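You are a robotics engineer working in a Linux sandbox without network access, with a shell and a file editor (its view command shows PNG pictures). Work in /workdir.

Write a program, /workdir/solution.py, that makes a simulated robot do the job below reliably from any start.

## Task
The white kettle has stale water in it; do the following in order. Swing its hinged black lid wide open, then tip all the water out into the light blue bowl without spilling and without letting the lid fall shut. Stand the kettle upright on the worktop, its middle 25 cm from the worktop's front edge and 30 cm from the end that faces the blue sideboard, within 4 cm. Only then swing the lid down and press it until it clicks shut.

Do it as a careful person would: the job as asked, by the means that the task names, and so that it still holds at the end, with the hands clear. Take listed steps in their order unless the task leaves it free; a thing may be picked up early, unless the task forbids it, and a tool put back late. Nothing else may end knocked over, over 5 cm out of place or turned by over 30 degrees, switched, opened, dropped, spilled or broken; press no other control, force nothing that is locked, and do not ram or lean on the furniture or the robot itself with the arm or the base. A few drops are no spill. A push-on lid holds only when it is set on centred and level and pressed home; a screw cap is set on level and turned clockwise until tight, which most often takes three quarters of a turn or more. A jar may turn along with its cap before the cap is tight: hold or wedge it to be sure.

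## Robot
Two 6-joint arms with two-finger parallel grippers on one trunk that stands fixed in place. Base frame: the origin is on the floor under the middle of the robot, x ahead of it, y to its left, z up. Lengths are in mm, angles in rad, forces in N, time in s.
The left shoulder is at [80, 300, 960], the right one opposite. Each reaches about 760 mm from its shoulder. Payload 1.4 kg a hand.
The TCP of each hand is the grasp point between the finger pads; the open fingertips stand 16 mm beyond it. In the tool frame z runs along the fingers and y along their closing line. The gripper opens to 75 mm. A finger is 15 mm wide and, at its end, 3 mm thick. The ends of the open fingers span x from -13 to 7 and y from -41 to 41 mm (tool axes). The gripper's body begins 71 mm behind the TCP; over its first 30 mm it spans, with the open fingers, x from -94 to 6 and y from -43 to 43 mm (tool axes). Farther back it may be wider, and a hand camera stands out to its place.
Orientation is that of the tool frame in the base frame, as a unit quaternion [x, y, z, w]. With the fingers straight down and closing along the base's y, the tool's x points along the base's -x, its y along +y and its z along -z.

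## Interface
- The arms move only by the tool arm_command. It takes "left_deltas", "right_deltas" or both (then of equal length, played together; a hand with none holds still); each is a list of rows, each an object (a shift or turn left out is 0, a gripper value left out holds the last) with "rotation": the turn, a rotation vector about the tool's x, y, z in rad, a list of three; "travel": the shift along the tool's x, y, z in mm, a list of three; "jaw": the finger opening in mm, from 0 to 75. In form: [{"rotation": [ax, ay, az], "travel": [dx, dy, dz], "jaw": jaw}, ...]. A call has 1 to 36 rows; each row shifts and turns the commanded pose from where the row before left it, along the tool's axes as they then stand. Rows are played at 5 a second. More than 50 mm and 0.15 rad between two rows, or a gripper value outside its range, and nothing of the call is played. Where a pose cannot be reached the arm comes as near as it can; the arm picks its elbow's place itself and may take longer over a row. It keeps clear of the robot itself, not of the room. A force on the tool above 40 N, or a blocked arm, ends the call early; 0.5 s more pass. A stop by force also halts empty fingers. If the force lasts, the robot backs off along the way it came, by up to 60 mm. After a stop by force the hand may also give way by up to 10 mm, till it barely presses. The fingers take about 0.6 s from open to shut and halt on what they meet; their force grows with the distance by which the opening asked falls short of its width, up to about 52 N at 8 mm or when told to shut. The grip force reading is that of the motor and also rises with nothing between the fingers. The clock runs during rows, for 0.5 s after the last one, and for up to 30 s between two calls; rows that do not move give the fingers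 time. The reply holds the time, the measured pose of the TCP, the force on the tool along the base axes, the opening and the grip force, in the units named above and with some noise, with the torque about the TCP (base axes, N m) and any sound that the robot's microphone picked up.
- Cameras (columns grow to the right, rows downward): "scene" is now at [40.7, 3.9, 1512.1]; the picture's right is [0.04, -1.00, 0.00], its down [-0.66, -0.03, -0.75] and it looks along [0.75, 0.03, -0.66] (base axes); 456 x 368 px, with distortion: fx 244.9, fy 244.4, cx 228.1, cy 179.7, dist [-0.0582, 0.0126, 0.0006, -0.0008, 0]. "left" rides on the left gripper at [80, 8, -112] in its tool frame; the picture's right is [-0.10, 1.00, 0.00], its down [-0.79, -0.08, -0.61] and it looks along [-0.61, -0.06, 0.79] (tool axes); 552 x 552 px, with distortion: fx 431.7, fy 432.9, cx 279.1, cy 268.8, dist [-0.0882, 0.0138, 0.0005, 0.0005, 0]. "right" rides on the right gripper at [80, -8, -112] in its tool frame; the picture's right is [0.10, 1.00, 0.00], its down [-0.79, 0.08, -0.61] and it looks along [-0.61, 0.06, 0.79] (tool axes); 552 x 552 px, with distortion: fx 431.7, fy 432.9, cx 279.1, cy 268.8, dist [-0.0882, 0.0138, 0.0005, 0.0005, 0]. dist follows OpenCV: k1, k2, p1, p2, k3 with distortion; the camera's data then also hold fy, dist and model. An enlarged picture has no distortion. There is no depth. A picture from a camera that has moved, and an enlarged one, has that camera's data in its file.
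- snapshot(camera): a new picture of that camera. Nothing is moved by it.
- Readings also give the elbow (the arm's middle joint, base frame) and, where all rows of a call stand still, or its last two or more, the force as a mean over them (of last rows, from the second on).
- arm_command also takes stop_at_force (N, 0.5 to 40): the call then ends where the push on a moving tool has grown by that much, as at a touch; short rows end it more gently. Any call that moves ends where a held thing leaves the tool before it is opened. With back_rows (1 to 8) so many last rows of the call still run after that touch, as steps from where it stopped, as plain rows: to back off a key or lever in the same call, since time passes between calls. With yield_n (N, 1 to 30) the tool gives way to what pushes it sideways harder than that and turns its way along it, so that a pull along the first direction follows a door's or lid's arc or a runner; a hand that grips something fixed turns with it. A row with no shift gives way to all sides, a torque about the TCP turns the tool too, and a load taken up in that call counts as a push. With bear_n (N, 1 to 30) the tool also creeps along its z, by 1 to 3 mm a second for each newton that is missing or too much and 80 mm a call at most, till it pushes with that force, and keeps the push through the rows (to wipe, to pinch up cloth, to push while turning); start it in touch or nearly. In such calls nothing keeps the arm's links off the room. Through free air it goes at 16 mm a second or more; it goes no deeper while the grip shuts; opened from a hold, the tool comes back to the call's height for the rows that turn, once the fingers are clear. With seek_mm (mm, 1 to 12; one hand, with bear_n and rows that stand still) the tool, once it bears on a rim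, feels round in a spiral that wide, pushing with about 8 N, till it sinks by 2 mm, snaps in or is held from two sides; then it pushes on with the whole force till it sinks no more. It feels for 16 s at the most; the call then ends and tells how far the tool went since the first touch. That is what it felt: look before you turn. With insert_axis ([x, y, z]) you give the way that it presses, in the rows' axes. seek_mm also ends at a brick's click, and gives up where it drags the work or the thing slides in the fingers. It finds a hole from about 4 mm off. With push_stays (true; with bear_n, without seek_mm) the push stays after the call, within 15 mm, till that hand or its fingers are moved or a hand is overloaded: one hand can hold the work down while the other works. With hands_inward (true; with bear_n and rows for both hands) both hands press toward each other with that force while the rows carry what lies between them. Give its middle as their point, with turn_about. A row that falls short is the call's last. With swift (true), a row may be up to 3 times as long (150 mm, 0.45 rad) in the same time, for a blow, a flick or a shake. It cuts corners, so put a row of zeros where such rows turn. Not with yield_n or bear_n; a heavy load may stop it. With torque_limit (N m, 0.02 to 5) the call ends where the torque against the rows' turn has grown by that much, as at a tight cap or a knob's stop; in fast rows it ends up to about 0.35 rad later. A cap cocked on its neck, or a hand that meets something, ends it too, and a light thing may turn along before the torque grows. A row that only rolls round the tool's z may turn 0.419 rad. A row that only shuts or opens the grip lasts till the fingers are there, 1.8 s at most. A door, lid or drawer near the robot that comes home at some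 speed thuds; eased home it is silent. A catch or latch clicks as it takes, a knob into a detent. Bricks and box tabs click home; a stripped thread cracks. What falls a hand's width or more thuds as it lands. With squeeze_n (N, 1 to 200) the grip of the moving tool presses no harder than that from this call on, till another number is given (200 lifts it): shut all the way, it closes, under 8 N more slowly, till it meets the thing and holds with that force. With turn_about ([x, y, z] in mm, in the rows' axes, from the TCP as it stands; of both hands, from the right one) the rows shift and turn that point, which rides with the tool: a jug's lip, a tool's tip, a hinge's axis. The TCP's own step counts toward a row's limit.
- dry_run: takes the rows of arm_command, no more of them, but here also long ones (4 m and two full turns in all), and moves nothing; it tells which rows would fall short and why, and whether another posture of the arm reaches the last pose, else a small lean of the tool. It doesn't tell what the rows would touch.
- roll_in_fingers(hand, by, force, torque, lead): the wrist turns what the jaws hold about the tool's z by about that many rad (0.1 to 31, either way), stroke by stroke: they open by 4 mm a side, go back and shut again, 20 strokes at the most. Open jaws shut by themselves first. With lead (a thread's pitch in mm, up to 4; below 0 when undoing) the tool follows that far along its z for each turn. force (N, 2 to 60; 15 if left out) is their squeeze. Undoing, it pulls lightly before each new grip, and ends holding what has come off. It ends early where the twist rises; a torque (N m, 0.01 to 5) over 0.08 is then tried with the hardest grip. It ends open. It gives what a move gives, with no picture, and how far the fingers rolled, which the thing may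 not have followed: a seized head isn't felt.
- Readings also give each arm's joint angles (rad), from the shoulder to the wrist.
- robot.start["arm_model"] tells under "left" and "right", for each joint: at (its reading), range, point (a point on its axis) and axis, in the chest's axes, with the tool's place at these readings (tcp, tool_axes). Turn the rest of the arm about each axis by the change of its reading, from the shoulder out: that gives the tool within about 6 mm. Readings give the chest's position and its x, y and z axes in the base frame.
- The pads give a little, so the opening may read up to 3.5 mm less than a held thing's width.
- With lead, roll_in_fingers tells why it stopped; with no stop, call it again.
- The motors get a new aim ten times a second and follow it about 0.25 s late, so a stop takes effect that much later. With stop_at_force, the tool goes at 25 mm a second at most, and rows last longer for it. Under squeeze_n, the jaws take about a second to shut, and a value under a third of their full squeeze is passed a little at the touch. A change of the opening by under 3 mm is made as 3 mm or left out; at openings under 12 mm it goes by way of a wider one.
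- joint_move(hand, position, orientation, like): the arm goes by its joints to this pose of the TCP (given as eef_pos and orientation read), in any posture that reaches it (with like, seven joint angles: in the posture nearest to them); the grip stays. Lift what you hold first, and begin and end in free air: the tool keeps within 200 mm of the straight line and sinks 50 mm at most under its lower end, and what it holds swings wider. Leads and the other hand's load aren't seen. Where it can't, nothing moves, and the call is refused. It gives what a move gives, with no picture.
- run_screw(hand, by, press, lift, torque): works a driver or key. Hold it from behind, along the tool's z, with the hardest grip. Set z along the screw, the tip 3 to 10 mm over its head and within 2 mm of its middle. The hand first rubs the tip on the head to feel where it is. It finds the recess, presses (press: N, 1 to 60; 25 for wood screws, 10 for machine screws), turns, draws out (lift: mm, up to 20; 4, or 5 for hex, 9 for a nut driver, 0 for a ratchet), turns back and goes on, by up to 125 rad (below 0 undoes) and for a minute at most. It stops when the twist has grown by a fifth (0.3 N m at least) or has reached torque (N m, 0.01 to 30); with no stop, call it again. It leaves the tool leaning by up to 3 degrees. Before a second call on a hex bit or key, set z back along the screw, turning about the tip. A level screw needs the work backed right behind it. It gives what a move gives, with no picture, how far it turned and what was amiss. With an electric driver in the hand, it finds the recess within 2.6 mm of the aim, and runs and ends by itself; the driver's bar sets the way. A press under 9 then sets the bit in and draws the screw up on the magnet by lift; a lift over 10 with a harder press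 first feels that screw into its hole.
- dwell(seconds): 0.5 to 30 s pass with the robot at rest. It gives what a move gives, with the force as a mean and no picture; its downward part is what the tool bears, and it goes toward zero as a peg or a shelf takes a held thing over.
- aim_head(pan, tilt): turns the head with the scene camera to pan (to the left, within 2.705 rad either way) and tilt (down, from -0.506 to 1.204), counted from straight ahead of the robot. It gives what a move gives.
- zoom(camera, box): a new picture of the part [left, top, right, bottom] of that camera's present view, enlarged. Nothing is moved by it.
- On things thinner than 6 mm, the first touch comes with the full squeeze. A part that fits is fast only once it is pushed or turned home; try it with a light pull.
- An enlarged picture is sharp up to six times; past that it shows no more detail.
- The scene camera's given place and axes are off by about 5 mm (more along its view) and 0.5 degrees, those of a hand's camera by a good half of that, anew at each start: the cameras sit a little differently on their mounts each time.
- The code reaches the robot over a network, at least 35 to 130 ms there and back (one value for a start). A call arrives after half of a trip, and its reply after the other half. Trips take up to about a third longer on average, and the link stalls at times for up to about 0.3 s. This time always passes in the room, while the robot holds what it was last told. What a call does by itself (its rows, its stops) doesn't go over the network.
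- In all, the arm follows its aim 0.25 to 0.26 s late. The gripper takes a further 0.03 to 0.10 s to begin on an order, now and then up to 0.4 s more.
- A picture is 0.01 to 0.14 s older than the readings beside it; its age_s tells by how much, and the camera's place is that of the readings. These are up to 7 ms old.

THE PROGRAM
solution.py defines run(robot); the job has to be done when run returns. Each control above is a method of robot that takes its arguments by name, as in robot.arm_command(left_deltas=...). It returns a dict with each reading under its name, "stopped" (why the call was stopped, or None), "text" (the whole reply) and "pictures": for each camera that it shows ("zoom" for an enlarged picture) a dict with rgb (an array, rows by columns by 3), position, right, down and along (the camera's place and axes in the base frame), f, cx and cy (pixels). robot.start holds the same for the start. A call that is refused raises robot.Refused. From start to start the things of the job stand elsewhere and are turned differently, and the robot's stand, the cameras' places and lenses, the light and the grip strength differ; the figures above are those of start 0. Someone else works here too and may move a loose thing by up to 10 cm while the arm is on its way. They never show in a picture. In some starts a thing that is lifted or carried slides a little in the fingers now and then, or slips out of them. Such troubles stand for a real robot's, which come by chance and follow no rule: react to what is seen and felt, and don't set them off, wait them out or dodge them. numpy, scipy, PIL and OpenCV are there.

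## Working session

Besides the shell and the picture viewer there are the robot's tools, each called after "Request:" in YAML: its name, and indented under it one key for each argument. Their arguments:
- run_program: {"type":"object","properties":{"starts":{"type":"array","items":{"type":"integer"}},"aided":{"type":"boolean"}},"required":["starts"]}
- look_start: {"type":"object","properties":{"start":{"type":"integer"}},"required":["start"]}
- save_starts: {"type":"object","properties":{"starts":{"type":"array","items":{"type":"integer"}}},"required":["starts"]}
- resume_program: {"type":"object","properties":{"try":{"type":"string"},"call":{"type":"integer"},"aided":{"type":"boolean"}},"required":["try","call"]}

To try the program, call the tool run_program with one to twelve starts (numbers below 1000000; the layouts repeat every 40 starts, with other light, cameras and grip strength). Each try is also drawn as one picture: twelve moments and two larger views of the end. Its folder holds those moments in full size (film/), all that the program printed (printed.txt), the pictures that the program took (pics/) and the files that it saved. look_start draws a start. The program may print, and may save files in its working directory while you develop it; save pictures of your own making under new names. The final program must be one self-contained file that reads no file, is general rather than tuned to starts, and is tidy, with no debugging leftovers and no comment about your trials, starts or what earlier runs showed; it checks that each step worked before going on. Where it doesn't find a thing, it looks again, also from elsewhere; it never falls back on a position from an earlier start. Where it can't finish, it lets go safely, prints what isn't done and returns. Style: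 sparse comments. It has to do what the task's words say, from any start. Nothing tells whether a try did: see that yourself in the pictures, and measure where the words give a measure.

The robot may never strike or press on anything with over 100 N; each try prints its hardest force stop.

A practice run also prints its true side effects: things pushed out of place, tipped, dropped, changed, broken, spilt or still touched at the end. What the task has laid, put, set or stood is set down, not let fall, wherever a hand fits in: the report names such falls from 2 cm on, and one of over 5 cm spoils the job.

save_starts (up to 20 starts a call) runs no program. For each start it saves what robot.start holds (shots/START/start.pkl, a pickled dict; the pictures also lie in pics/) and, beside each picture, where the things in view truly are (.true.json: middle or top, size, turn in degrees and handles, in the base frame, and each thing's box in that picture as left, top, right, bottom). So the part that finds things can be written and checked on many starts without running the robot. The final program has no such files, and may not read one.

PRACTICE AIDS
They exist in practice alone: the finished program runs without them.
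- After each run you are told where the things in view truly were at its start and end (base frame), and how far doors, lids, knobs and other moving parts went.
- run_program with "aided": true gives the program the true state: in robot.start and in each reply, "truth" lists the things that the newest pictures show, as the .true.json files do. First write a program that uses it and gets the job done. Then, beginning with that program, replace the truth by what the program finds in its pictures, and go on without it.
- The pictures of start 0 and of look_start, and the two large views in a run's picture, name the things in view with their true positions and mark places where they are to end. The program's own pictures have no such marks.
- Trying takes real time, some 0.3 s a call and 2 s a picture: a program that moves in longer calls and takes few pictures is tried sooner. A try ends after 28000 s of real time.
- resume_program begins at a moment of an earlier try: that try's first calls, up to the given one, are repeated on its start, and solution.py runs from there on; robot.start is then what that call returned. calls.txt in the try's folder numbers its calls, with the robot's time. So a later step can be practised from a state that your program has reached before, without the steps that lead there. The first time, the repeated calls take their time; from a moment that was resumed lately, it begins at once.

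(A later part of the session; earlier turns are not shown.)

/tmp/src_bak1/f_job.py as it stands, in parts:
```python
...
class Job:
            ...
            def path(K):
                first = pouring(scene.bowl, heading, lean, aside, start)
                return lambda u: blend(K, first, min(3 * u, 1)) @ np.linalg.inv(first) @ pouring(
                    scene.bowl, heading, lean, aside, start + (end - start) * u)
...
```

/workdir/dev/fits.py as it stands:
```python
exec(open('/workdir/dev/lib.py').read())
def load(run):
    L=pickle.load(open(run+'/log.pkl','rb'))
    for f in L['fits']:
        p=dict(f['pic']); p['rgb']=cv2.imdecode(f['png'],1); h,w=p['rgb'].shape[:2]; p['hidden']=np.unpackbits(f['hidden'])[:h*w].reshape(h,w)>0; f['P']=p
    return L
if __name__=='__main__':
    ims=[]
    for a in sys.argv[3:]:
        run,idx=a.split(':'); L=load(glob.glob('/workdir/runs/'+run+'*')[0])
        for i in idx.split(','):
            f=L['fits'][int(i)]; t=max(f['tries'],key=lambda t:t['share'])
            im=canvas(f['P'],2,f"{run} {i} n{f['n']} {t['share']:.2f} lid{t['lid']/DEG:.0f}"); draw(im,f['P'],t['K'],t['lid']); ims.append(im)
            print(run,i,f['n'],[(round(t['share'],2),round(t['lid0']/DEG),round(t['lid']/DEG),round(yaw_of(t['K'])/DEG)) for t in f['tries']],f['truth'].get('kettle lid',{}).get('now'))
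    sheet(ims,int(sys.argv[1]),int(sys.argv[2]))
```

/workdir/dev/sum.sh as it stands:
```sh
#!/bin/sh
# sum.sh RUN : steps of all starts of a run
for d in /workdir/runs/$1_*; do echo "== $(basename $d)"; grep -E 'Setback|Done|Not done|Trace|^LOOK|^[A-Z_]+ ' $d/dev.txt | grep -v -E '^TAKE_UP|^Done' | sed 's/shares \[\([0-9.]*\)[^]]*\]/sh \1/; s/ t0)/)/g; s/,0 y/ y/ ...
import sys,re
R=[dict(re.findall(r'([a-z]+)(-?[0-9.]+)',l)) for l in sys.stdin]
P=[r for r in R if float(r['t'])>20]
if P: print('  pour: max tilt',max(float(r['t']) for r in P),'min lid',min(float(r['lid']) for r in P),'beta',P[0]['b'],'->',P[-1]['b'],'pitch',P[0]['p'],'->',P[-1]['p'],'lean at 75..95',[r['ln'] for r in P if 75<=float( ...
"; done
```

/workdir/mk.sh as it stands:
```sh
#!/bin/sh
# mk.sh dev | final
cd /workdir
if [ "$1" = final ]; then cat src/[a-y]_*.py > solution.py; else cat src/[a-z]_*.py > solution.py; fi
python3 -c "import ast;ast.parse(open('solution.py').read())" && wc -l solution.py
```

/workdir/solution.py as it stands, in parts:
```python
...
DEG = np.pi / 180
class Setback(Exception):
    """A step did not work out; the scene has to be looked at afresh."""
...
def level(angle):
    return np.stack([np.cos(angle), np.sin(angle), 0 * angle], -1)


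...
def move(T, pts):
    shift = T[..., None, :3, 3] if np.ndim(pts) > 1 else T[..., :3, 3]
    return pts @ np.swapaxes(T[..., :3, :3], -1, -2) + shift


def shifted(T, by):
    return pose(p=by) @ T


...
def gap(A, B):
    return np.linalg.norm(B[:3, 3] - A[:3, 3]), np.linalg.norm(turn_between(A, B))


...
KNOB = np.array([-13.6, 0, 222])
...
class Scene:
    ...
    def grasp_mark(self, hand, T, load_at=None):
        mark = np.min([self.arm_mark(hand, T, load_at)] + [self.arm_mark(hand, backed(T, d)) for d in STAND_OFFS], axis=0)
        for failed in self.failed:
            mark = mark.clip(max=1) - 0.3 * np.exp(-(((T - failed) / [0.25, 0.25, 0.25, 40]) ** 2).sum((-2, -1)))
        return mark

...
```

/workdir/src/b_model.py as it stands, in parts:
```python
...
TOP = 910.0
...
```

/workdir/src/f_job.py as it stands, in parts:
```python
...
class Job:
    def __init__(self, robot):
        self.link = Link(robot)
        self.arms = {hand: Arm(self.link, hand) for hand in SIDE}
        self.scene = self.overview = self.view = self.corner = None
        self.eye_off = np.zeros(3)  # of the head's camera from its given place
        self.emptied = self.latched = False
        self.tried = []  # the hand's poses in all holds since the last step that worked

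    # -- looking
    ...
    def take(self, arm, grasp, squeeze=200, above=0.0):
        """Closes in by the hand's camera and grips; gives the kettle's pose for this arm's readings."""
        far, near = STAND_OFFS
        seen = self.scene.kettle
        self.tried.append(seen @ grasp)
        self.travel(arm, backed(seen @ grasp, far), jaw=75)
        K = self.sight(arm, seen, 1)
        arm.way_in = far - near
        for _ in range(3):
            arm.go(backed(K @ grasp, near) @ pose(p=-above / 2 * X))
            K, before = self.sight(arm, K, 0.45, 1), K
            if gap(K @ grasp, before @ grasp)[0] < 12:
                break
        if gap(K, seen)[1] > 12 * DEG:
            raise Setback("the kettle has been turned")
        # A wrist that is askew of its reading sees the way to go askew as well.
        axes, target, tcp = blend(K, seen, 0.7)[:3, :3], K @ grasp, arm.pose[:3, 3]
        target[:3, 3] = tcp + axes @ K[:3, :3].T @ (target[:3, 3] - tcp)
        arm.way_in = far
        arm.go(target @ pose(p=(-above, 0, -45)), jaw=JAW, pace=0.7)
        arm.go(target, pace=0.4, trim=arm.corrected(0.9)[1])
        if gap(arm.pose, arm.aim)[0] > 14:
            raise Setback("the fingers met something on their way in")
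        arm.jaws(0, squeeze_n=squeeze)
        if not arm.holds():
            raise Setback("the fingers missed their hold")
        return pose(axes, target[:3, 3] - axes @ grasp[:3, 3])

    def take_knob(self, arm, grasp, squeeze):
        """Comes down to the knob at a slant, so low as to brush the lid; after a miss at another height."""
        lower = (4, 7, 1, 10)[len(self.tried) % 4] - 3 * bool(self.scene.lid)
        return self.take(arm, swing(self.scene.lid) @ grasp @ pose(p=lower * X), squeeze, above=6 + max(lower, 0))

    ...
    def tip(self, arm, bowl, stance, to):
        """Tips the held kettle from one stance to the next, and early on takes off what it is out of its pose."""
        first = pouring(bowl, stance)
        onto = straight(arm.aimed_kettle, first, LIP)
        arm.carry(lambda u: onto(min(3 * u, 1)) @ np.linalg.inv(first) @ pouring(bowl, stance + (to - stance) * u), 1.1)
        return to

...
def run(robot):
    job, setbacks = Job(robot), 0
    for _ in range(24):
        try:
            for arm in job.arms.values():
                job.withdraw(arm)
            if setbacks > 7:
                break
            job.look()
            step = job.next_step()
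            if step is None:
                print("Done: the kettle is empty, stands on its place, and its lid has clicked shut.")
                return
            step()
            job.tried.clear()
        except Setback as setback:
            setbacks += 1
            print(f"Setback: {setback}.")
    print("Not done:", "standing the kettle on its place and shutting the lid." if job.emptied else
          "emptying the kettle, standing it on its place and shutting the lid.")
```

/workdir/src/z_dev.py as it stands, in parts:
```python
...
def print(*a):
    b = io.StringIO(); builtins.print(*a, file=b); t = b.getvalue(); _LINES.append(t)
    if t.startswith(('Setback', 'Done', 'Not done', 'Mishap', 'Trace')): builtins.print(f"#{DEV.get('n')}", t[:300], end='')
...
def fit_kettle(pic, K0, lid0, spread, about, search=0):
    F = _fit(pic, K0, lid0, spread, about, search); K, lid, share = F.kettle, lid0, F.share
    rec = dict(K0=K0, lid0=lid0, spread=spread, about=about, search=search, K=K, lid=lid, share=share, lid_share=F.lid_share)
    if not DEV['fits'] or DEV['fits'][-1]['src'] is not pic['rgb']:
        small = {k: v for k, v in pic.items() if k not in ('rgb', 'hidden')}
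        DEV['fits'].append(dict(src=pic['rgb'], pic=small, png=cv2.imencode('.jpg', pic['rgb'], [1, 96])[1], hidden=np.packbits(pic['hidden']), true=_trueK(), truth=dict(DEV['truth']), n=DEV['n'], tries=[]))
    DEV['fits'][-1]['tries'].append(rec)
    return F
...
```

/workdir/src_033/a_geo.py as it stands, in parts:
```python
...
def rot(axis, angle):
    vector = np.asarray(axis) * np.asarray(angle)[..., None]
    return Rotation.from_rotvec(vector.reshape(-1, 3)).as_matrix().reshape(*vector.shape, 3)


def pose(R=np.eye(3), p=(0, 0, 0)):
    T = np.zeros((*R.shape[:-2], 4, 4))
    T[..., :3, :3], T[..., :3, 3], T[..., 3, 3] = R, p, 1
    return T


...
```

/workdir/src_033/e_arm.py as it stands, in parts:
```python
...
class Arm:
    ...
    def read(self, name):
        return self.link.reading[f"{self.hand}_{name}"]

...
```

```bash
cd /workdir; dev/sum.sh 034 | grep -E '^==|pour:|Setback'; grep -E '\| z|watch' runs/034_start1030/dev.txt | awk -F'|' '/watch/{print "      W", substr($1,index($1,"lip-bowl"),200) ; next} {split($1,a," "); print a[1],a[2], $2}' | awk '/t5[0-9] ln/{p=1} p' | head -85 | cut -c1-120
```

```text
== 034_start1008
  pour: max tilt 108.0 min lid 80.7 beta 22 -> 7 pitch 12 -> 6 lean at 75..95 ['-26', '-21', '-29']
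== 034_start1024
  pour: max tilt 108.0 min lid 80.9 beta 20 -> 16 pitch 14 -> 13 lean at 75..95 ['-28', '-29', '-28']
== 034_start1030
  pour: max tilt 106.0 min lid 80.2 beta 22 -> -0 pitch 11 -> 3 lean at 75..95 ['-24', '-21', '-21']
== 034_start79
  pour: max tilt 106.0 min lid 80.8 beta 21 -> 1 pitch 11 -> 1 lean at 75..95 ['-24', '-21', '-28']
#121 t168  z104 t50 ln-4 lid81.0 b21 p10
#122 t169  z102 t52 ln-7 lid81.0 b21 p11
#123 t170  z107 t54 ln-10 lid81.0 b21 p11
#124 t170  z110 t56 ln-12 lid81.0 b21 p11
#125 t171  z112 t58 ln-15 lid81.0 b21 p11
#126 t172  z114 t60 ln-17 lid81.0 b20 p10
      W lip-bowl [ 19.  -7. 146.] shares [0.65] ls 0.61 moved [-6  3 -3][0 2 1] 
#129 t174  z118 t62 ln-18 lid80.9 b19 p9
#130 t174  z123 t64 ln-19 lid80.9 b18 p8
#131 t175  z127 t66 ln-19 lid80.9 b17 p7
#132 t176  z131 t68 ln-20 lid80.9 b16 p6
#133 t177  z134 t70 ln-20 lid80.9 b15 p6
#134 t178  z141 t72 ln-21 lid80.9 b14 p6
      W lip-bowl [ 28.  -7. 136.] shares [0.68] ls 0.62 moved [-9  3 -5][ 0  5 -1] 
#137 t180  z149 t73 ln-24 lid80.9 b14 p5
#138 t180  z148 t75 ln-24 lid80.9 b12 p4
#139 t181  z150 t76 ln-24 lid80.9 b12 p4
#140 t182  z150 t78 ln-24 lid80.9 b12 p4
#141 t183  z151 t79 ln-24 lid80.9 b12 p4
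#142 t184  z152 t81 ln-24 lid80.9 b11 p3
      W lip-bowl [ 33.  -1. 117.] shares [0.64] ls 0.52 moved [-5  2  0][ 0  2 -1] 
#144 t185  z149 t82 ln-20 lid80.7 b6 p3
#145 t186  z152 t85 ln-21 lid80.7 b6 p3
#146 t187  z160 t87 ln-21 lid80.7 b6 p4
#147 t188  z167 t88 ln-21 lid80.7 b6 p4
#148 t189  z172 t90 ln-22 lid80.7 b6 p4
      W lip-bowl [ 32.  -7. 101.] shares [0.78] ls 0.73 moved [ -7 -10  -7][-2  4 -2] 
#150 t190  z197 t94 ln-26 lid80.7 b6 p3
#151 t191  z204 t96 ln-20 lid80.5 b-1 p3
#152 t192  z205 t98 ln-19 lid80.5 b-1 p3
#153 t193  z209 t101 ln-18 lid80.5 b-1 p3
      W lip-bowl [ 35. -20. 103.] shares [0.68] ls 0.66 moved [-12 -17  -9][-4  4 -2] 
#155 t194  z220 t101 ln-21 lid80.5 b-1 p3
#156 t195  z223 t102 ln-22 lid80.5 b-1 p3
#157 t196  z223 t104 ln-21 lid80.5 b-1 p3
#158 t196  z217 t106 ln-18 lid80.5 b-2 p4
      W lip-bowl [35. -7. 95.] shares [0.7] ls 0.78 moved [-4 -3 -3][-1  1 -1] 
#160 t203  z209 t103 ln-19 lid80.5 b-1 p3
#161 t204  z206 t100 ln-20 lid80.5 b-2 p3
#162 t204  z196 t97 ln-20 lid80.5 b-1 p3
#163 t205  z190 t94 ln-21 lid80.5 b-2 p3
#164 t206  z181 t91 ln-21 lid80.5 b-1 p3
#165 t207  z175 t88 ln-21 lid80.5 b-1 p3
      W lip-bowl [ 27.  -2. 107.] shares [0.81] ls 0.72 moved [-6  1  0][1 2 0] 
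#167 t208  z161 t85 ln-22 lid80.5 b-1 p3
#168 t209  z158 t83 ln-24 lid80.4 b-1 p3
#169 t210  z153 t80 ln-25 lid80.4 b-1 p3
#170 t211  z148 t77 ln-25 lid80.4 b-1 p3
#171 t212  z140 t74 ln-26 lid80.4 b-1 p3
#172 t213  z134 t71 ln-27 lid80.4 b-1 p3
      W lip-bowl [ 31.   4. 133.] shares [0.67] ls 0.58 moved [-5  2  1][1 1 1] 
#174 t214  z129 t68 ln-24 lid80.4 b-1 p3
#175 t215  z128 t66 ln-22 lid80.4 b-1 p3
#176 t216  z124 t65 ln-20 lid80.3 b-1 p3
#177 t217  z120 t62 ln-17 lid80.3 b-1 p3
#178 t218  z115 t60 ln-14 lid80.3 b-1 p3
#179 t219  z112 t58 ln-12 lid80.3 b-1 p3
#180 t220  z107 t55 ln-9 lid80.3 b-1 p3
#181 t220  z106 t53 ln-7 lid80.2 b-1 p3
#182 t221  z102 t50 ln-5 lid80.2 b-1 p3
#183 t222  z100 t48 ln-2 lid80.2 b-1 p3
      W lip-bowl [  7.  -4. 171.] shares [0.64] ls 0.64 moved [ 3  1 -2][ 0  0 -1] 
#185 t223  z103 t44 ln-1 lid80.2 b-1 p3
#186 t224  z106 t41 ln-1 lid80.2 b-1 p3
#187 t225  z109 t38 ln-1 lid80.8 b-0 p2
#188 t226  z114 t35 ln-1 lid81.1 b-1 p3
#189 t227  z117 t32 ln0 lid81.1 b-0 p3
#190 t228  z122 t29 ln0 lid81.2 b-0 p3
#191 t229  z132 t26 ln-0 lid81.3 b-0 p3
#192 t229  z137 t23 ln1 lid81.3 b-0 p3
#193 t230  z144 t20 ln2 lid81.4 b-0 p3
      W lip-bowl [ -0.  -6. 302.] shares [0.77] ls 0.81 moved [ 3 -4 -3][ 0 -2  0] 
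#195 t232  z131 t19 ln4 lid81.4 b0 p3
#196 t233  z139 t19 ln3 lid81.4 b0 p2
#197 t234  z137 t18 ln4 lid81.5 b0 p2
#198 t235  z140 t18 ln1 lid81.5 b-0 p3
#199 t236  z141 t17 ln1 lid81.5 b0 p2
#200 t236  z141 t17 ln0 lid81.5 b-0 p2
#201 t237  z141 t16 ln-0 lid81.5 b-0 p2
#202 t238  z141 t15 ln-1 lid81.5 b0 p3
#203 t239  z142 t15 ln0 lid81.5 b0 p2
#204 t240  z139 t14 ln0 lid81.5 b-0 p2
      W lip-bowl [-15. 145. 313.] shares [0.8] ls 0.78 moved [-2 -2 -5][-1  1  1] 
#206 t241  z141 t13 ln-0 lid81.6 b0 p2
#207 t242  z139 t13 ln0 lid81.6 b-0 p2
```

```bash
cd /workdir; python3 - <<'E'
def sub(f,a,b):
    s=open(f).read(); assert s.count(a)==1,(f,a,s.count(a)); open(f,'w').write(s.replace(a,b))
j='src/f_job.py'
sub(j,'onto(min(3 * u, 1)) @','onto(u) @')
sub(j,'from one stance to the next, and early on takes off what it is out of its pose.','from one stance to the next, and on the way takes off what it is out of its pose.')
E
grep -h -c Setback runs/03[1234]_*/dev.txt | tr '\n' ' '; dev/sum.sh 033 | awk '/^== /{p=($2~/1027|1032/)} p' | cut -c1-120; dev/sum.sh 034 | awk '/^== /{p=($2~/1030|79/)} p' | cut -c1-140
```

```text
0 8 0 1 0 0 0 0 0 0 0 0 0 0 8 0 0 0 0 0 0 0 0 8 0 0 0 0 0 0 == 033_start1027
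LOOK K(571,-31 y76) lid 0 sh 0.83 off 208 ready -7.74 
TWIST right(571,-31 y177)
LOOK K(582,-39 y173) lid 0 sh 0.81 off 224 ready -6.30 
TWIST left(582,-39 y-140)
LOOK K(577,-42 y-143) lid 0 sh 0.83 off 239 ready 0.69 
OPEN_LID 
LOOK K(581,-46 y-145) lid 82 sh 0.8 off 239 ready -0.26 
CARRY 
STAND_DOWN (581,-46 y-140) 
LOOK K(580,-49 y-140) lid 82 sh 0.75 off 242 ready 1.19 
POUR 
STAND_DOWN (549,84 y-100) 
LOOK K(549,85 y-99) lid 82 sh 0.85 off 190 ready 1.45 
CARRY 
STAND_DOWN (724,122 y-120) 
LOOK K(732,122 y-122) lid 82 sh 0.79 off 18 ready -1.14 
SHUT_LID 
LOOK K(729,124 y-119) lid 0 sh 0.84 off 20 ready -1.14 
== 033_start1032
LOOK K(602,92 y-164) lid 0 sh 0.63 off 145 ready -5.59 
TWIST left(602,92 y-130)
LOOK K(601,86 y-133) lid 0 sh 0.67 off 140 ready 1.00 
OPEN_LID 
LOOK K(604,83 y-134) lid 82 sh 0.7 off 137 ready 1.21 
POUR 
STAND_DOWN (560,86 y-120) 
LOOK K(559,83 y-122) lid 82 sh 0.71 off 178 ready 1.75 
CARRY 
STAND_DOWN (715,104 y-120) 
LOOK K(723,103 y-122) lid 82 sh 0.73 off 17 ready -1.14 
SHUT_LID 
LOOK K(723,103 y-122) lid 0 sh 0.67 off 17 ready -1.14 
== 034_start1030
LOOK K(616,158 y-134) lid 0 sh 0.87 off 94 ready -1.14 | true (610,154 y-134) lid -0.0
TWIST left(616,158 y-120)
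LOOK K(615,153 y-122) lid 0 sh 0.85 off 92 ready 0.87 | true (609,150 y-122) lid -0.0
OPEN_LID 
LOOK K(621,152 y-125) lid 82 sh 0.8 off 87 ready 0.82 | true (615,149 y-125) lid 82.0
POUR 
STAND_DOWN (504,140 y-100) 
LOOK K(505,140 y-100) lid 82 sh 0.86 off 191 ready 1.44 | true (499,136 y-100) lid 81.8
CARRY 
STAND_DOWN (687,175 y-100) 
LOOK K(689,175 y-100) lid 82 sh 0.84 off 16 ready -1.14 | true (683,172 y-100) lid 81.8
SHUT_LID 
LOOK K(690,173 y-99) lid 0 sh 0.85 off 17 ready -1.14 | true (685,170 y-99) lid -0.0
  pour: max tilt 106.0 min lid 80.2 beta 22 -> -0 pitch 11 -> 3 lean at 75..95 ['-24', '-21', '-21']
== 034_start79
LOOK K(633,191 y129) lid 0 sh 0.84 off 131 ready -7.73 | true (643,195 y129) lid -0.0
TWIST left(622,191 y41)
LOOK K(626,198 y48) lid 0 sh 0.79 off 126 ready -6.65 | true (637,201 y48) lid -0.0
TWIST left(608,198 y-47)
LOOK K(621,212 y-43) lid 0 sh 0.8 off 126 ready -1.34 | true (632,214 y-42) lid -0.0
TWIST left(591,212 y-110)
LOOK K(602,218 y-105) lid 0 sh 0.85 off 139 ready 0.67 | true (612,220 y-105) lid -0.0
OPEN_LID 
LOOK K(610,220 y-108) lid 82 sh 0.83 off 138 ready 0.32 | true (620,222 y-108) lid 82.0
CARRY 
STAND_DOWN (550,190 y-120) 
LOOK K(551,189 y-121) lid 82 sh 0.86 off 154 ready 1.08 | true (560,190 y-122) lid 81.8
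POUR 
STAND_DOWN (674,114 y-90) 
LOOK K(671,113 y-90) lid 82 sh 0.78 off 16 ready 0.58 | true (681,115 y-89) lid 81.9
SHUT_LID 
LOOK K(668,110 y-88) lid 0 sh 0.81 off 20 ready 0.16 | true (679,112 y-88) lid -0.0
  pour: max tilt 106.0 min lid 80.8 beta 21 -> 1 pitch 11 -> 1 lean at 75..95 ['-24', '-21', '-28']
```

```bash
cd /workdir; cat > /tmp/q14.py <<'E'
import re,glob,numpy as np
R=[]
for f in sorted(glob.glob('/workdir/runs/03[234]_*/dev.txt')):
    acc=None; step=''
    for l in open(f):
        if re.match('^[A-Z_]+ ',l):
            if acc is not None: R.append((step,np.hypot(*acc[:2]),acc[2],f.split('/')[3])); acc=None
            step=l.split()[0]
        m=re.search(r'sight shares.*moved \[([^]]*)\]',l)
        if m: v=np.array(m.group(1).split(),float); acc=v if acc is None else acc+v
for s in ('TWIST','OPEN_LID','TAKE_UP','SHUT_LID'):
    h=np.sort([r[1] for r in R if r[0]==s]); print(s,len(h),np.percentile(h,[50,90]).round(),h[-3:].round())
E
python3 /tmp/q14.py
```

```text
TWIST 44 [ 7. 12.] [14. 15. 18.]
OPEN_LID 26 [10. 15.] [18. 21. 22.]
TAKE_UP 41 [10. 19.] [20. 25. 31.]
SHUT_LID 22 [10. 20.] [20. 21. 25.]
```

```bash
cd /workdir; python3 - <<'E'
def sub(f,a,b):
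    s=open(f).read(); assert s.count(a)==1,(f,a,s.count(a)); open(f,'w').write(s.replace(a,b))
j='src/f_job.py'
sub(j,"""        if gap(K, seen)[1] > 12 * DEG:
            raise Setback("the kettle has been turned")
""","""        aside = np.linalg.norm((move(K, KNOB) - move(seen, KNOB))[:2])
        if gap(K, seen)[1] > 12 * DEG or aside > 30 and len(self.tried) == 1:
            raise Setback("the kettle has been moved")
""")
sub(j,"        arm.way_in = far\n","        arm.way_in = far\n        self.grips += 1\n")
sub(j,"[len(self.tried) % 4]","[self.grips % 4]")
sub(j,"        self.tried = []  # the hand's poses in all holds since the last step that worked\n","        self.tried, self.grips = [], 0  # holds aimed at and holds made since the last step that worked\n")
sub(j,"            job.tried.clear()\n","            job.tried, job.grips = [], 0\n")
E
cat > dev/perturb.py <<'E'


# ---- emulated displacements: the program's belief is shifted, as if the thing had been moved after the look
_PR = dict(rng=None, done=set())
_take0, _pour0 = Job.take, Job.pour
def _shift(self):
    if _PR['rng'] is None: _PR['rng'] = np.random.default_rng(int(self.link.robot.start['pictures']['scene']['rgb'].sum()) % 99991)
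    return _PR['rng'].uniform(35, 100) * level(np.array(_PR['rng'].uniform(0, 2 * np.pi)))
def _take(self, arm, grasp, squeeze=200, above=0.0):
    kind = (squeeze, above > 0, bool(self.scene.lid), arm.hand)
    if kind not in _PR['done']:
        _PR['done'].add(kind); d = _shift(self)
        if self.scene.grasp_mark(arm.hand, shifted(self.scene.kettle, d) @ grasp) > 0:
            self.scene.kettle = shifted(self.scene.kettle, d); print('PERTURB kettle', d.round(), kind)
    return _take0(self, arm, grasp, squeeze, above)
def _pour(self):
    d = _shift(self); self.scene.bowl = self.scene.bowl + d; print('PERTURB bowl', d.round())
    return _pour0(self)
Job.take, Job.pour = _take, _pour
E
./mk.sh dev; cat dev/perturb.py >> solution.py
```

```text
1348 solution.py
```

Request:
run_program:
  starts: [33,34,37,5,18,23]
  aided: true

```text
start 33: the program ran to its end; ended at 484 s after 378 calls; force stops 0; side effects: none; picture: runs/035_start33/film.png
truly, at the start (base frame, mm): kettle lid middle [648.0, 95.0, 1109.0], turned to -0.0 degrees (shut 0.0, open 82.0); kettle middle [676.0, 99.0, 1008.0], turned 9.0 degrees; bowl middle [652.0, -195.0, 951.0], turned 52.0 degrees; sink counter cupboard door middle [527.0, 128.0, 515.0], turned to 0.0 degrees (shut 0.0, open 94.0); kettle switch middle [715.0, 7.0, 932.0], turned to -0.0 degrees (shut 0.0, open 14.0)
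truly, at the end (base frame, mm): kettle lid middle [714.0, 176.0, 1109.0], turned to -0.0 degrees (shut 0.0, open 82.0); kettle middle [704.0, 150.0, 1008.0], turned -110.0 degrees; bowl middle [652.0, -195.0, 951.0], turned 52.0 degrees
truly, parts that move: kettle lid turns from 0 (shut) to 82 (open) degrees: -0 at the start, -0 to 82 on the way, -0 at the end; sink counter cupboard door turns from 0 (shut) to 94 (open) degrees: 0 at the start, 0 to 0 on the way, 0 at the end; kettle switch turns from 0 (shut) to 14 (open) degrees: -0 at the start, -0 to -0 on the way, 0 at the end; spray bottle trigger turns from 0 (shut) to 20 (open) degrees: -0 at the start, -0 to -0 on the way, -0 at the end; tap spout turns from 0 (shut) to 60 (open) degrees: 0 at the start, 0 to 0 on the way, 0 at the end
#11 Setback: the kettle does not show where it was expected.
#52 Setback: the kettle has been moved.
#296 Setback: the kettle has been moved.
#378 Done: the kettle is empty, stands on its place, and its lid has clicked shut.

start 34: the program ran to its end; ended at 348 s after 290 calls; force stops 0; side effects: none; picture: runs/035_start34/film.png
truly, at the start (base frame, mm): kettle lid middle [637.0, 181.0, 1109.0], turned to -0.0 degrees (shut 0.0, open 82.0); kettle middle [609.0, 184.0, 1008.0], turned 174.0 degrees; bowl middle [589.0, -136.0, 951.0], turned -46.0 degrees; left sink counter worktop top [738.0, 73.0, 910.0], turned -90.0 degrees; kettle switch middle [594.0, 283.0, 932.0], turned to -0.0 degrees (shut 0.0, open 14.0); sink counter cupboard door middle [477.0, 128.0, 515.0], turned to 0.0 degrees (shut 0.0, open 94.0)
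truly, at the end (base frame, mm): kettle lid middle [682.0, 169.0, 1109.0], turned to -0.0 degrees (shut 0.0, open 82.0); kettle middle [681.0, 141.0, 1008.0], turned -90.0 degrees; bowl middle [589.0, -136.0, 951.0], turned -46.0 degrees
truly, parts that move: kettle lid turns from 0 (shut) to 82 (open) degrees: -0 at the start, -0 to 82 on the way, -0 at the end; kettle switch turns from 0 (shut) to 14 (open) degrees: -0 at the start, -0 to -0 on the way, 0 at the end; sink counter cupboard door turns from 0 (shut) to 94 (open) degrees: 0 at the start, 0 to 0 on the way, 0 at the end; spray bottle trigger turns from 0 (shut) to 20 (open) degrees: -0 at the start, -0 to -0 on the way, -0 at the end; tap spout turns from 0 (shut) to 60 (open) degrees: 0 at the start, 0 to 0 on the way, 0 at the end
#11 Setback: the kettle does not show where it was expected.
#35 Setback: the kettle has been moved.
#290 Done: the kettle is empty, stands on its place, and its lid has clicked shut.

start 37: the program ran to its end; ended at 537 s after 398 calls; force stops 0; side effects: none; picture: runs/035_start37/film.png
truly, at the start (base frame, mm): kettle lid middle [560.0, 126.0, 1109.0], turned to -0.0 degrees (shut 0.0, open 82.0); kettle middle [545.0, 149.0, 1008.0], turned 123.0 degrees; bowl middle [537.0, -143.0, 951.0], turned 48.0 degrees; left sink counter worktop top [738.0, 73.0, 910.0], turned -90.0 degrees; kettle switch middle [613.0, 222.0, 932.0], turned to -0.0 degrees (shut 0.0, open 14.0); sink counter cupboard door middle [477.0, 128.0, 515.0], turned to 0.0 degrees (shut 0.0, open 94.0)
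truly, at the end (base frame, mm): kettle lid middle [677.0, 168.0, 1109.0], turned to -0.0 degrees (shut 0.0, open 82.0); kettle middle [667.0, 142.0, 1008.0], turned -110.0 degrees; bowl middle [537.0, -143.0, 951.0], turned 48.0 degrees
truly, parts that move: kettle lid turns from 0 (shut) to 82 (open) degrees: -0 at the start, -0 to 82 on the way, -0 at the end; kettle switch turns from 0 (shut) to 14 (open) degrees: -0 at the start, -0 to -0 on the way, 0 at the end; sink counter cupboard door turns from 0 (shut) to 94 (open) degrees: 0 at the start, 0 to 0 on the way, 0 at the end; spray bottle trigger turns from 0 (shut) to 20 (open) degrees: -0 at the start, -0 to -0 on the way, -0 at the end; tap spout turns from 0 (shut) to 60 (open) degrees: 0 at the start, 0 to 0 on the way, 0 at the end
#11 Setback: the kettle does not show where it was expected.
#65 Setback: the kettle has been moved.
#90 Setback: the kettle has been moved.
#313 Setback: the kettle has been moved.
#398 Done: the kettle is empty, stands on its place, and its lid has clicked shut.

start 5: the program ran to its end; ended at 515 s after 384 calls; force stops 0; side effects: none; picture: runs/035_start5/film.png
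truly, at the start (base frame, mm): kettle lid middle [627.0, 121.0, 1109.0], turned to -0.0 degrees (shut 0.0, open 82.0); kettle middle [599.0, 122.0, 1008.0], turned -180.0 degrees; bowl middle [661.0, -86.0, 951.0], turned -20.0 degrees; kettle switch middle [575.0, 219.0, 932.0], turned to -0.0 degrees (shut 0.0, open 14.0); sink counter cupboard door middle [477.0, 128.0, 515.0], turned to 0.0 degrees (shut 0.0, open 94.0)
truly, at the end (base frame, mm): kettle lid middle [684.0, 168.0, 1109.0], turned to -0.0 degrees (shut 0.0, open 82.0); kettle middle [667.0, 146.0, 1008.0], turned -127.0 degrees; bowl middle [661.0, -86.0, 951.0], turned -20.0 degrees; left sink counter worktop top [738.0, 73.0, 910.0], turned -90.0 degrees
truly, parts that move: kettle lid turns from 0 (shut) to 82 (open) degrees: -0 at the start, -0 to 82 on the way, -0 at the end; kettle switch turns from 0 (shut) to 14 (open) degrees: -0 at the start, -0 to -0 on the way, 0 at the end; sink counter cupboard door turns from 0 (shut) to 94 (open) degrees: 0 at the start, 0 to 0 on the way, 0 at the end; spray bottle trigger turns from 0 (shut) to 20 (open) degrees: -0 at the start, -0 to -0 on the way, -0 at the end; tap spout turns from 0 (shut) to 60 (open) degrees: 0 at the start, 0 to 0 on the way, 0 at the end
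#13 Setback: the kettle has been moved.
#37 Setback: the kettle does not show where it was expected.
#77 Setback: the kettle does not show where it was expected.
#296 Setback: the kettle does not show where it was expected.
#363 Setback: the kettle does not show where it was expected.
#384 Done: the kettle is empty, stands on its place, and its lid has clicked shut.

start 18: the program ran to its end; ended at 440 s after 320 calls; force stops 0; side effects: none; picture: runs/035_start18/film.png
truly, at the start (base frame, mm): kettle lid middle [585.0, 62.0, 1109.0], turned to -0.0 degrees (shut 0.0, open 82.0); kettle middle [587.0, 90.0, 1008.0], turned 86.0 degrees; bowl middle [731.0, -218.0, 951.0], turned -89.0 degrees; left sink counter worktop top [738.0, -27.0, 910.0], turned -90.0 degrees
truly, at the end (base frame, mm): kettle lid middle [686.0, 61.0, 1109.0], turned to -0.0 degrees (shut 0.0, open 82.0); kettle middle [676.0, 35.0, 1008.0], turned -109.0 degrees; bowl middle [731.0, -218.0, 951.0], turned -89.0 degrees; left sink counter worktop top [738.0, -27.0, 910.0], turned -90.0 degrees
truly, parts that move: kettle lid turns from 0 (shut) to 82 (open) degrees: -0 at the start, -0 to 82 on the way, -0 at the end; kettle switch turns from 0 (shut) to 14 (open) degrees: 0 at the start, 0 to 0 on the way, 0 at the end; spray bottle trigger turns from 0 (shut) to 20 (open) degrees: -0 at the start, -0 to -0 on the way, -0 at the end; tap spout turns from 0 (shut) to 60 (open) degrees: 0 at the start, 0 to 0 on the way, 0 at the end
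#11 Setback: the kettle does not show where it was expected.
#48 Setback: the kettle does not show where it was expected.
#70 Setback: the kettle does not show where it was expected.
#298 Setback: the kettle has been moved.
#320 Done: the kettle is empty, stands on its place, and its lid has clicked shut.

start 23: the program ran to its end; ended at 361 s after 297 calls; force stops 0; side effects: none; picture: runs/035_start23/film.png
truly, at the start (base frame, mm): kettle lid middle [541.0, 183.0, 1109.0], turned to -0.0 degrees (shut 0.0, open 82.0); kettle middle [548.0, 156.0, 1008.0], turned -75.0 degrees; bowl middle [666.0, -234.0, 951.0], turned -86.0 degrees; left sink counter worktop top [738.0, -27.0, 910.0], turned -90.0 degrees; kettle switch middle [461.0, 107.0, 932.0], turned to -0.0 degrees (shut 0.0, open 14.0)
truly, at the end (base frame, mm): kettle lid middle [687.0, 65.0, 1109.0], turned to -0.0 degrees (shut 0.0, open 82.0); kettle middle [678.0, 39.0, 1008.0], turned -109.0 degrees; bowl middle [666.0, -234.0, 951.0], turned -86.0 degrees; left sink counter worktop top [738.0, -27.0, 910.0], turned -90.0 degrees
truly, parts that move: kettle lid turns from 0 (shut) to 82 (open) degrees: -0 at the start, -0 to 82 on the way, -0 at the end; kettle switch turns from 0 (shut) to 14 (open) degrees: -0 at the start, -0 to -0 on the way, 0 at the end; spray bottle trigger turns from 0 (shut) to 20 (open) degrees: -0 at the start, -0 to -0 on the way, -0 at the end; tap spout turns from 0 (shut) to 60 (open) degrees: 0 at the start, 0 to 0 on the way, 0 at the end
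#14 Setback: the kettle has been moved.
#41 Setback: the kettle has been moved.
#277 Setback: the kettle does not show where it was expected.
#297 Done: the kettle is empty, stands on its place, and its lid has clicked shut.
```

```bash
cd /workdir; dev/sum.sh 035 | grep -E '^==|pour:|PERTURB bowl'; dev/sum.sh 035 | awk '/^== /{p=($2~/start33/)} p' | tail -12 | cut -c1-140; grep -h -m1 -o 'goal \[[^]]*\]' runs/035_start33/dev.txt
```

```text
== 035_start18
PERTURB bowl [35. 38.  0.]
PERTURB bowl [ 95. -21.   0.]
  pour: max tilt 108.0 min lid 80.9 beta 22 -> 10 pitch 12 -> 9 lean at 75..95 ['-27', '-21', '-28']
== 035_start23
PERTURB bowl [ 6. 84.  0.]
PERTURB bowl [ 18. -46.   0.]
  pour: max tilt 109.0 min lid 80.9 beta 21 -> 3 pitch 14 -> 8 lean at 75..95 ['-26', '-29', '-27']
== 035_start33
PERTURB bowl [-16.  38.   0.]
  pour: max tilt 107.0 min lid 80.9 beta 23 -> 21 pitch 12 -> 11 lean at 75..95 ['-29', '-28', '-28', '-27']
== 035_start34
PERTURB bowl [24. 50.  0.]
  pour: max tilt 107.0 min lid 80.8 beta 21 -> 7 pitch 7 -> 0 lean at 75..95 ['-25', '-24', '-27']
== 035_start37
PERTURB bowl [-60. -52.   0.]
PERTURB bowl [92. 18.  0.]
  pour: max tilt 108.0 min lid 80.7 beta 18 -> 5 pitch 14 -> 8 lean at 75..95 ['-24', '-21', '-27']
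== 035_start5
PERTURB bowl [ 93. -25.   0.]
PERTURB bowl [-46.  42.   0.]
  pour: max tilt 107.0 min lid 80.9 beta 19 -> 11 pitch 15 -> 11 lean at 75..95 ['-27', '-28', '-27']
STAND_DOWN (602,168 y-120) 
LOOK K(604,167 y-120) lid 82 sh 0.84 off 156 ready 1.11 | true (586,159 y-121) lid 81.8
CARRY 
PERTURB kettle [ 14. -37.   0.] (200, False, True, 'left')
Setback: the kettle has been moved.
LOOK K(604,167 y-120) lid 82 sh 0.84 off 156 ready 1.00 | true (586,159 y-121) lid 81.8
CARRY 
STAND_DOWN (735,189 y-110) 
LOOK K(737,188 y-110) lid 82 sh 0.85 off 21 ready -1.14 | true (717,179 y-110) lid 81.8
SHUT_LID 
LOOK K(735,187 y-110) lid 0 sh 0.85 off 21 ready -1.14 | true (714,179 y-110) lid -0.0
  pour: max tilt 107.0 min lid 80.9 beta 23 -> 21 pitch 12 -> 11 lean at 75..95 ['-29', '-28', '-28', '-27']
goal [742. 168.]
```

View /workdir/runs/035_start33/film.png

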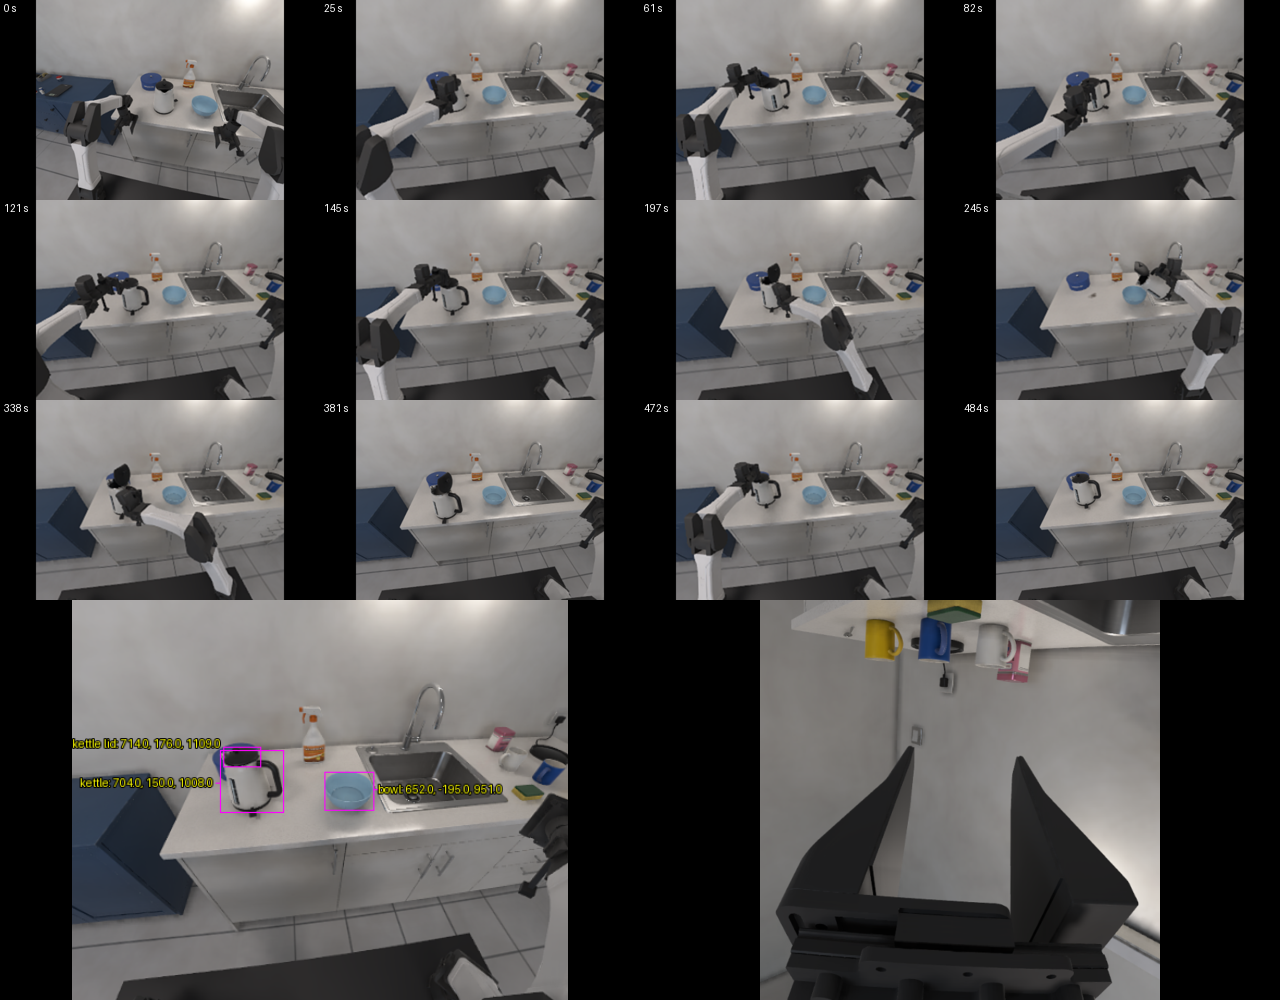

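```bash
cd /workdir; cat > /tmp/q15.py <<'E'
exec(open('/workdir/dev/fits.py').read().split("if __name__")[0])
import re
LO=np.array([15,15,10,0.012,0.012,0.2])
for d in sorted(glob.glob('/workdir/runs/03[12345]_*')):
    L=load(d); F=[f for f in L['fits'] if len(f['tries'])==6 and f['tries'][0]['search']==0]
    if F[-1]['true'] is None: continue
    txt=open(d+'/dev.txt').read(); m=re.search(r'find_worktop \[([^]]*)\] score \S+ (\S+)',txt); c=np.r_[np.array(m.group(1).split(),float),TOP]; a=float(m.group(2))*DEG
    E0=np.array(F[0]['P']['position']); P=dict(F[-1]['P'],position=E0); K=max(F[-1]['tries'],key=lambda t:t['share'])['K']
    K=fit_kettle(P,K,0,LO,K[:3,3]).kettle; ray=move(K,100*Z)-E0; slide=ray*(TOP-K[2,3])/ray[2]; k=K[:3,3]+slide
    c2=c+slide+(c-E0)*slide[2]/(E0[2]-TOP); T=F[-1]['true'][:3,3]
    if int(os.path.basename(d)[:3])<34: T=T-3*F[-1]['true'][:3,0]
    g=lambda c: c+rot(Z,a)@[250,-300,0]; gt=np.array([round((g(c)[0]-30)/50)*50+30,round((g(c)[1]-6)/50)*50,TOP])
    tilt=np.degrees(Rotation.from_matrix(K[:3,:3]@F[-1]['true'][:3,:3].T).as_rotvec()).round(1)
    print(os.path.basename(d),'slide z %.0f'%slide[2],'kerr',(k-T)[:2].round(),'rel old',((k-g(c))-(T-gt))[:2].round(),'new',((k-g(c2))-(T-gt))[:2].round(),'slant',a/DEG,tilt)
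E
python3 /tmp/q15.py
```

```text
031_start16 slide z 6 kerr [-11.  -0.] rel old [-2.  1.] new [ 2. -2.] slant 0.0 [ 0. -0. -0.]
031_start20 slide z 6 kerr [-2. -2.] rel old [-1. -0.] new [ 2. -3.] slant 0.5 [-0.1  0.   0.2]
031_start25 slide z 12 kerr [-18.  -9.] rel old [-7.  4.] new [ 0. -1.] slant 0.5 [-0.2  0.1  0.4]
031_start26 slide z 0 kerr [14.  1.] rel old [ 2. -2.] new [ 2. -3.] slant 0.0 [-0.  -0.1  0.5]
031_start35 slide z 1 kerr [-5. -1.] rel old [ 2. -1.] new [ 2. -2.] slant 1.0 [-0.2  0.1  0.9]
031_start7 slide z 1 kerr [-3.  4.] rel old [ 1. -3.] new [ 1. -4.] slant 0.0 [0.1 0.2 0.4]
032_start20 slide z 5 kerr [-1. -1.] rel old [-0.  0.] new [ 3. -2.] slant 0.5 [-0.1 -0.1  0.1]
032_start26 slide z 1 kerr [15.  0.] rel old [ 3. -4.] new [ 3. -4.] slant 0.0 [ 0.  -0.1 -0.2]
032_start42 slide z 2 kerr [-2.  1.] rel old [ 3. -1.] new [ 4. -1.] slant 0.5 [-0.2 -0.1  0.2]
032_start44 slide z 0 kerr [2. 7.] rel old [ 3. -3.] new [ 4. -3.] slant 0.5 [ 0.1 -0.   0.9]
032_start49 slide z -5 kerr [9. 4.] rel old [ 7. -6.] new [ 4. -4.] slant 0.0 [ 0.2 -0.1  0.2]
032_start76 slide z -1 kerr [11.  6.] rel old [ 5. -6.] new [ 5. -5.] slant 0.5 [ 0.1 -0.1  0.9]
032_start78 slide z -1 kerr [12.  4.] rel old [ 5. -2.] new [ 4. -1.] slant 0.0 [-0.1 -0.1 -0.5]
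032_start79 slide z 8 kerr [-11.  -1.] rel old [-5.  1.] new [ 0. -3.] slant 0.0 [ 0.   0.1 -0.3]
034_start1008 slide z 1 kerr [ 3. 17.] rel old [ 2. -5.] new [ 3. -6.] slant 0.5 [ 0.4 -0.   0.9]
034_start1024 slide z -7 kerr [ 8. -7.] rel old [ 8. -7.] new [ 4. -3.] slant 0.0 [-0.1 -0.1 -0.6]
034_start1030 slide z 1 kerr [6. 3.] rel old [ 1. -7.] new [ 2. -7.] slant -0.5 [0.5 0.3 0.2]
034_start79 slide z 9 kerr [-12.  -1.] rel old [-6.  1.] new [-0. -3.] slant 0.0 [-0.   0.4  0.5]
035_start18 slide z 1 kerr [ 5. -7.] rel old [ 3. -2.] new [ 3. -2.] slant 0.5 [-0.1 -0.3  0.2]
035_start23 slide z 2 kerr [-2.  0.] rel old [ 1. -3.] new [ 2. -4.] slant -0.5 [ 0.4 -0.1 -0.2]
035_start33 slide z -7 kerr [21. 10.] rel old [ 9. -8.] new [ 5. -6.] slant 0.0 [ 0.1 -0.  -0.2]
035_start34 slide z 1 kerr [-1.  7.] rel old [ 2. -4.] new [ 2. -4.] slant 0.5 [-0.   0.4 -0.1]
035_start37 slide z -5 kerr [15.  7.] rel old [ 7. -7.] new [ 4. -5.] slant 0.0 [0.1 0.2 0.4]
035_start5 slide z -4 kerr [16.  5.] rel old [ 7. -3.] new [ 4. -2.] slant 0.5 [-0.3 -0.2  0. ]
```

```bash
cd /workdir; for d in runs/03[12345]_*; do echo -n "$(basename $d | cut -c10-):$(grep '^LOOK' $d/dev.txt | tail -2 | grep -o 'off [0-9]*' | cut -c5- | tr '\n' ',') "; done; echo; grep -o 'off [0-9]* w.*lid [-0-9.]*\|off [0-9]* m[-0-9.]* lid [-0-9.]*' /tmp/plan_new.txt | grep -o 'off [0-9]*\|lid [-0-9.]*' | tr '\n' ' '
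```

```text
16:14,16, 20:69,69, 25:15,15, 26:19,18, 35:18,23, 7:15,14, 20:16,18, 26:17,15, 42:17,18, 44:15,16, 49:23,21, 76:16,15, 78:19,20, 79:22,22, 1008:116,116, 1012:17,16, 1015:17,16, 1019:24,23, 1022:17,15, 1024:22,21, 1027:18,20, 1028:18,19, 1029:14,15, 1030:55,55, 1031:17,15, 1032:17,17, 1008:17,17, 1024:16,16, 1030:16,17, 79:16,20, 18:16,17, 23:18,17, 33:21,21, 34:20,19, 37:16,17, 5:23,21, 
off 16 lid 1.0 off 16 lid 1.0 off 18 lid 0.8 off 18 lid 0.8 off 16 lid 1.0 off 16 lid 0.9 off 16 lid 1.0 off 18 lid 0.8 off 16 lid 0.9 off 18 lid 0.8 off 16 lid 1.0 off 16 lid 1.0 off 16 lid 0.9 off 16 lid 1.0 off 16 lid 1.0 off 16 lid 1.0 off 16 lid 1.0 off 16 lid 0.9 off 16 lid 1.0 off 18 lid 0.8 off 18 lid 1.0 off 16 lid 0.9 off 16 lid 0.9 off 18 lid 1.0 off 18 lid 0.8 off 16 lid 1.0 off 21 lid 0.5 off 18 lid 0.8 off 16 lid 1.0 off 16 lid 1.0 off 18 lid 0.8 off 21 lid 0.5 off 18 lid 0.8 off 16 lid 1.0 off 21 lid 0.5 off 18 lid 0.8 off 16 lid 1.0 off 21 lid 0.5 off 16 lid 0.9 
```

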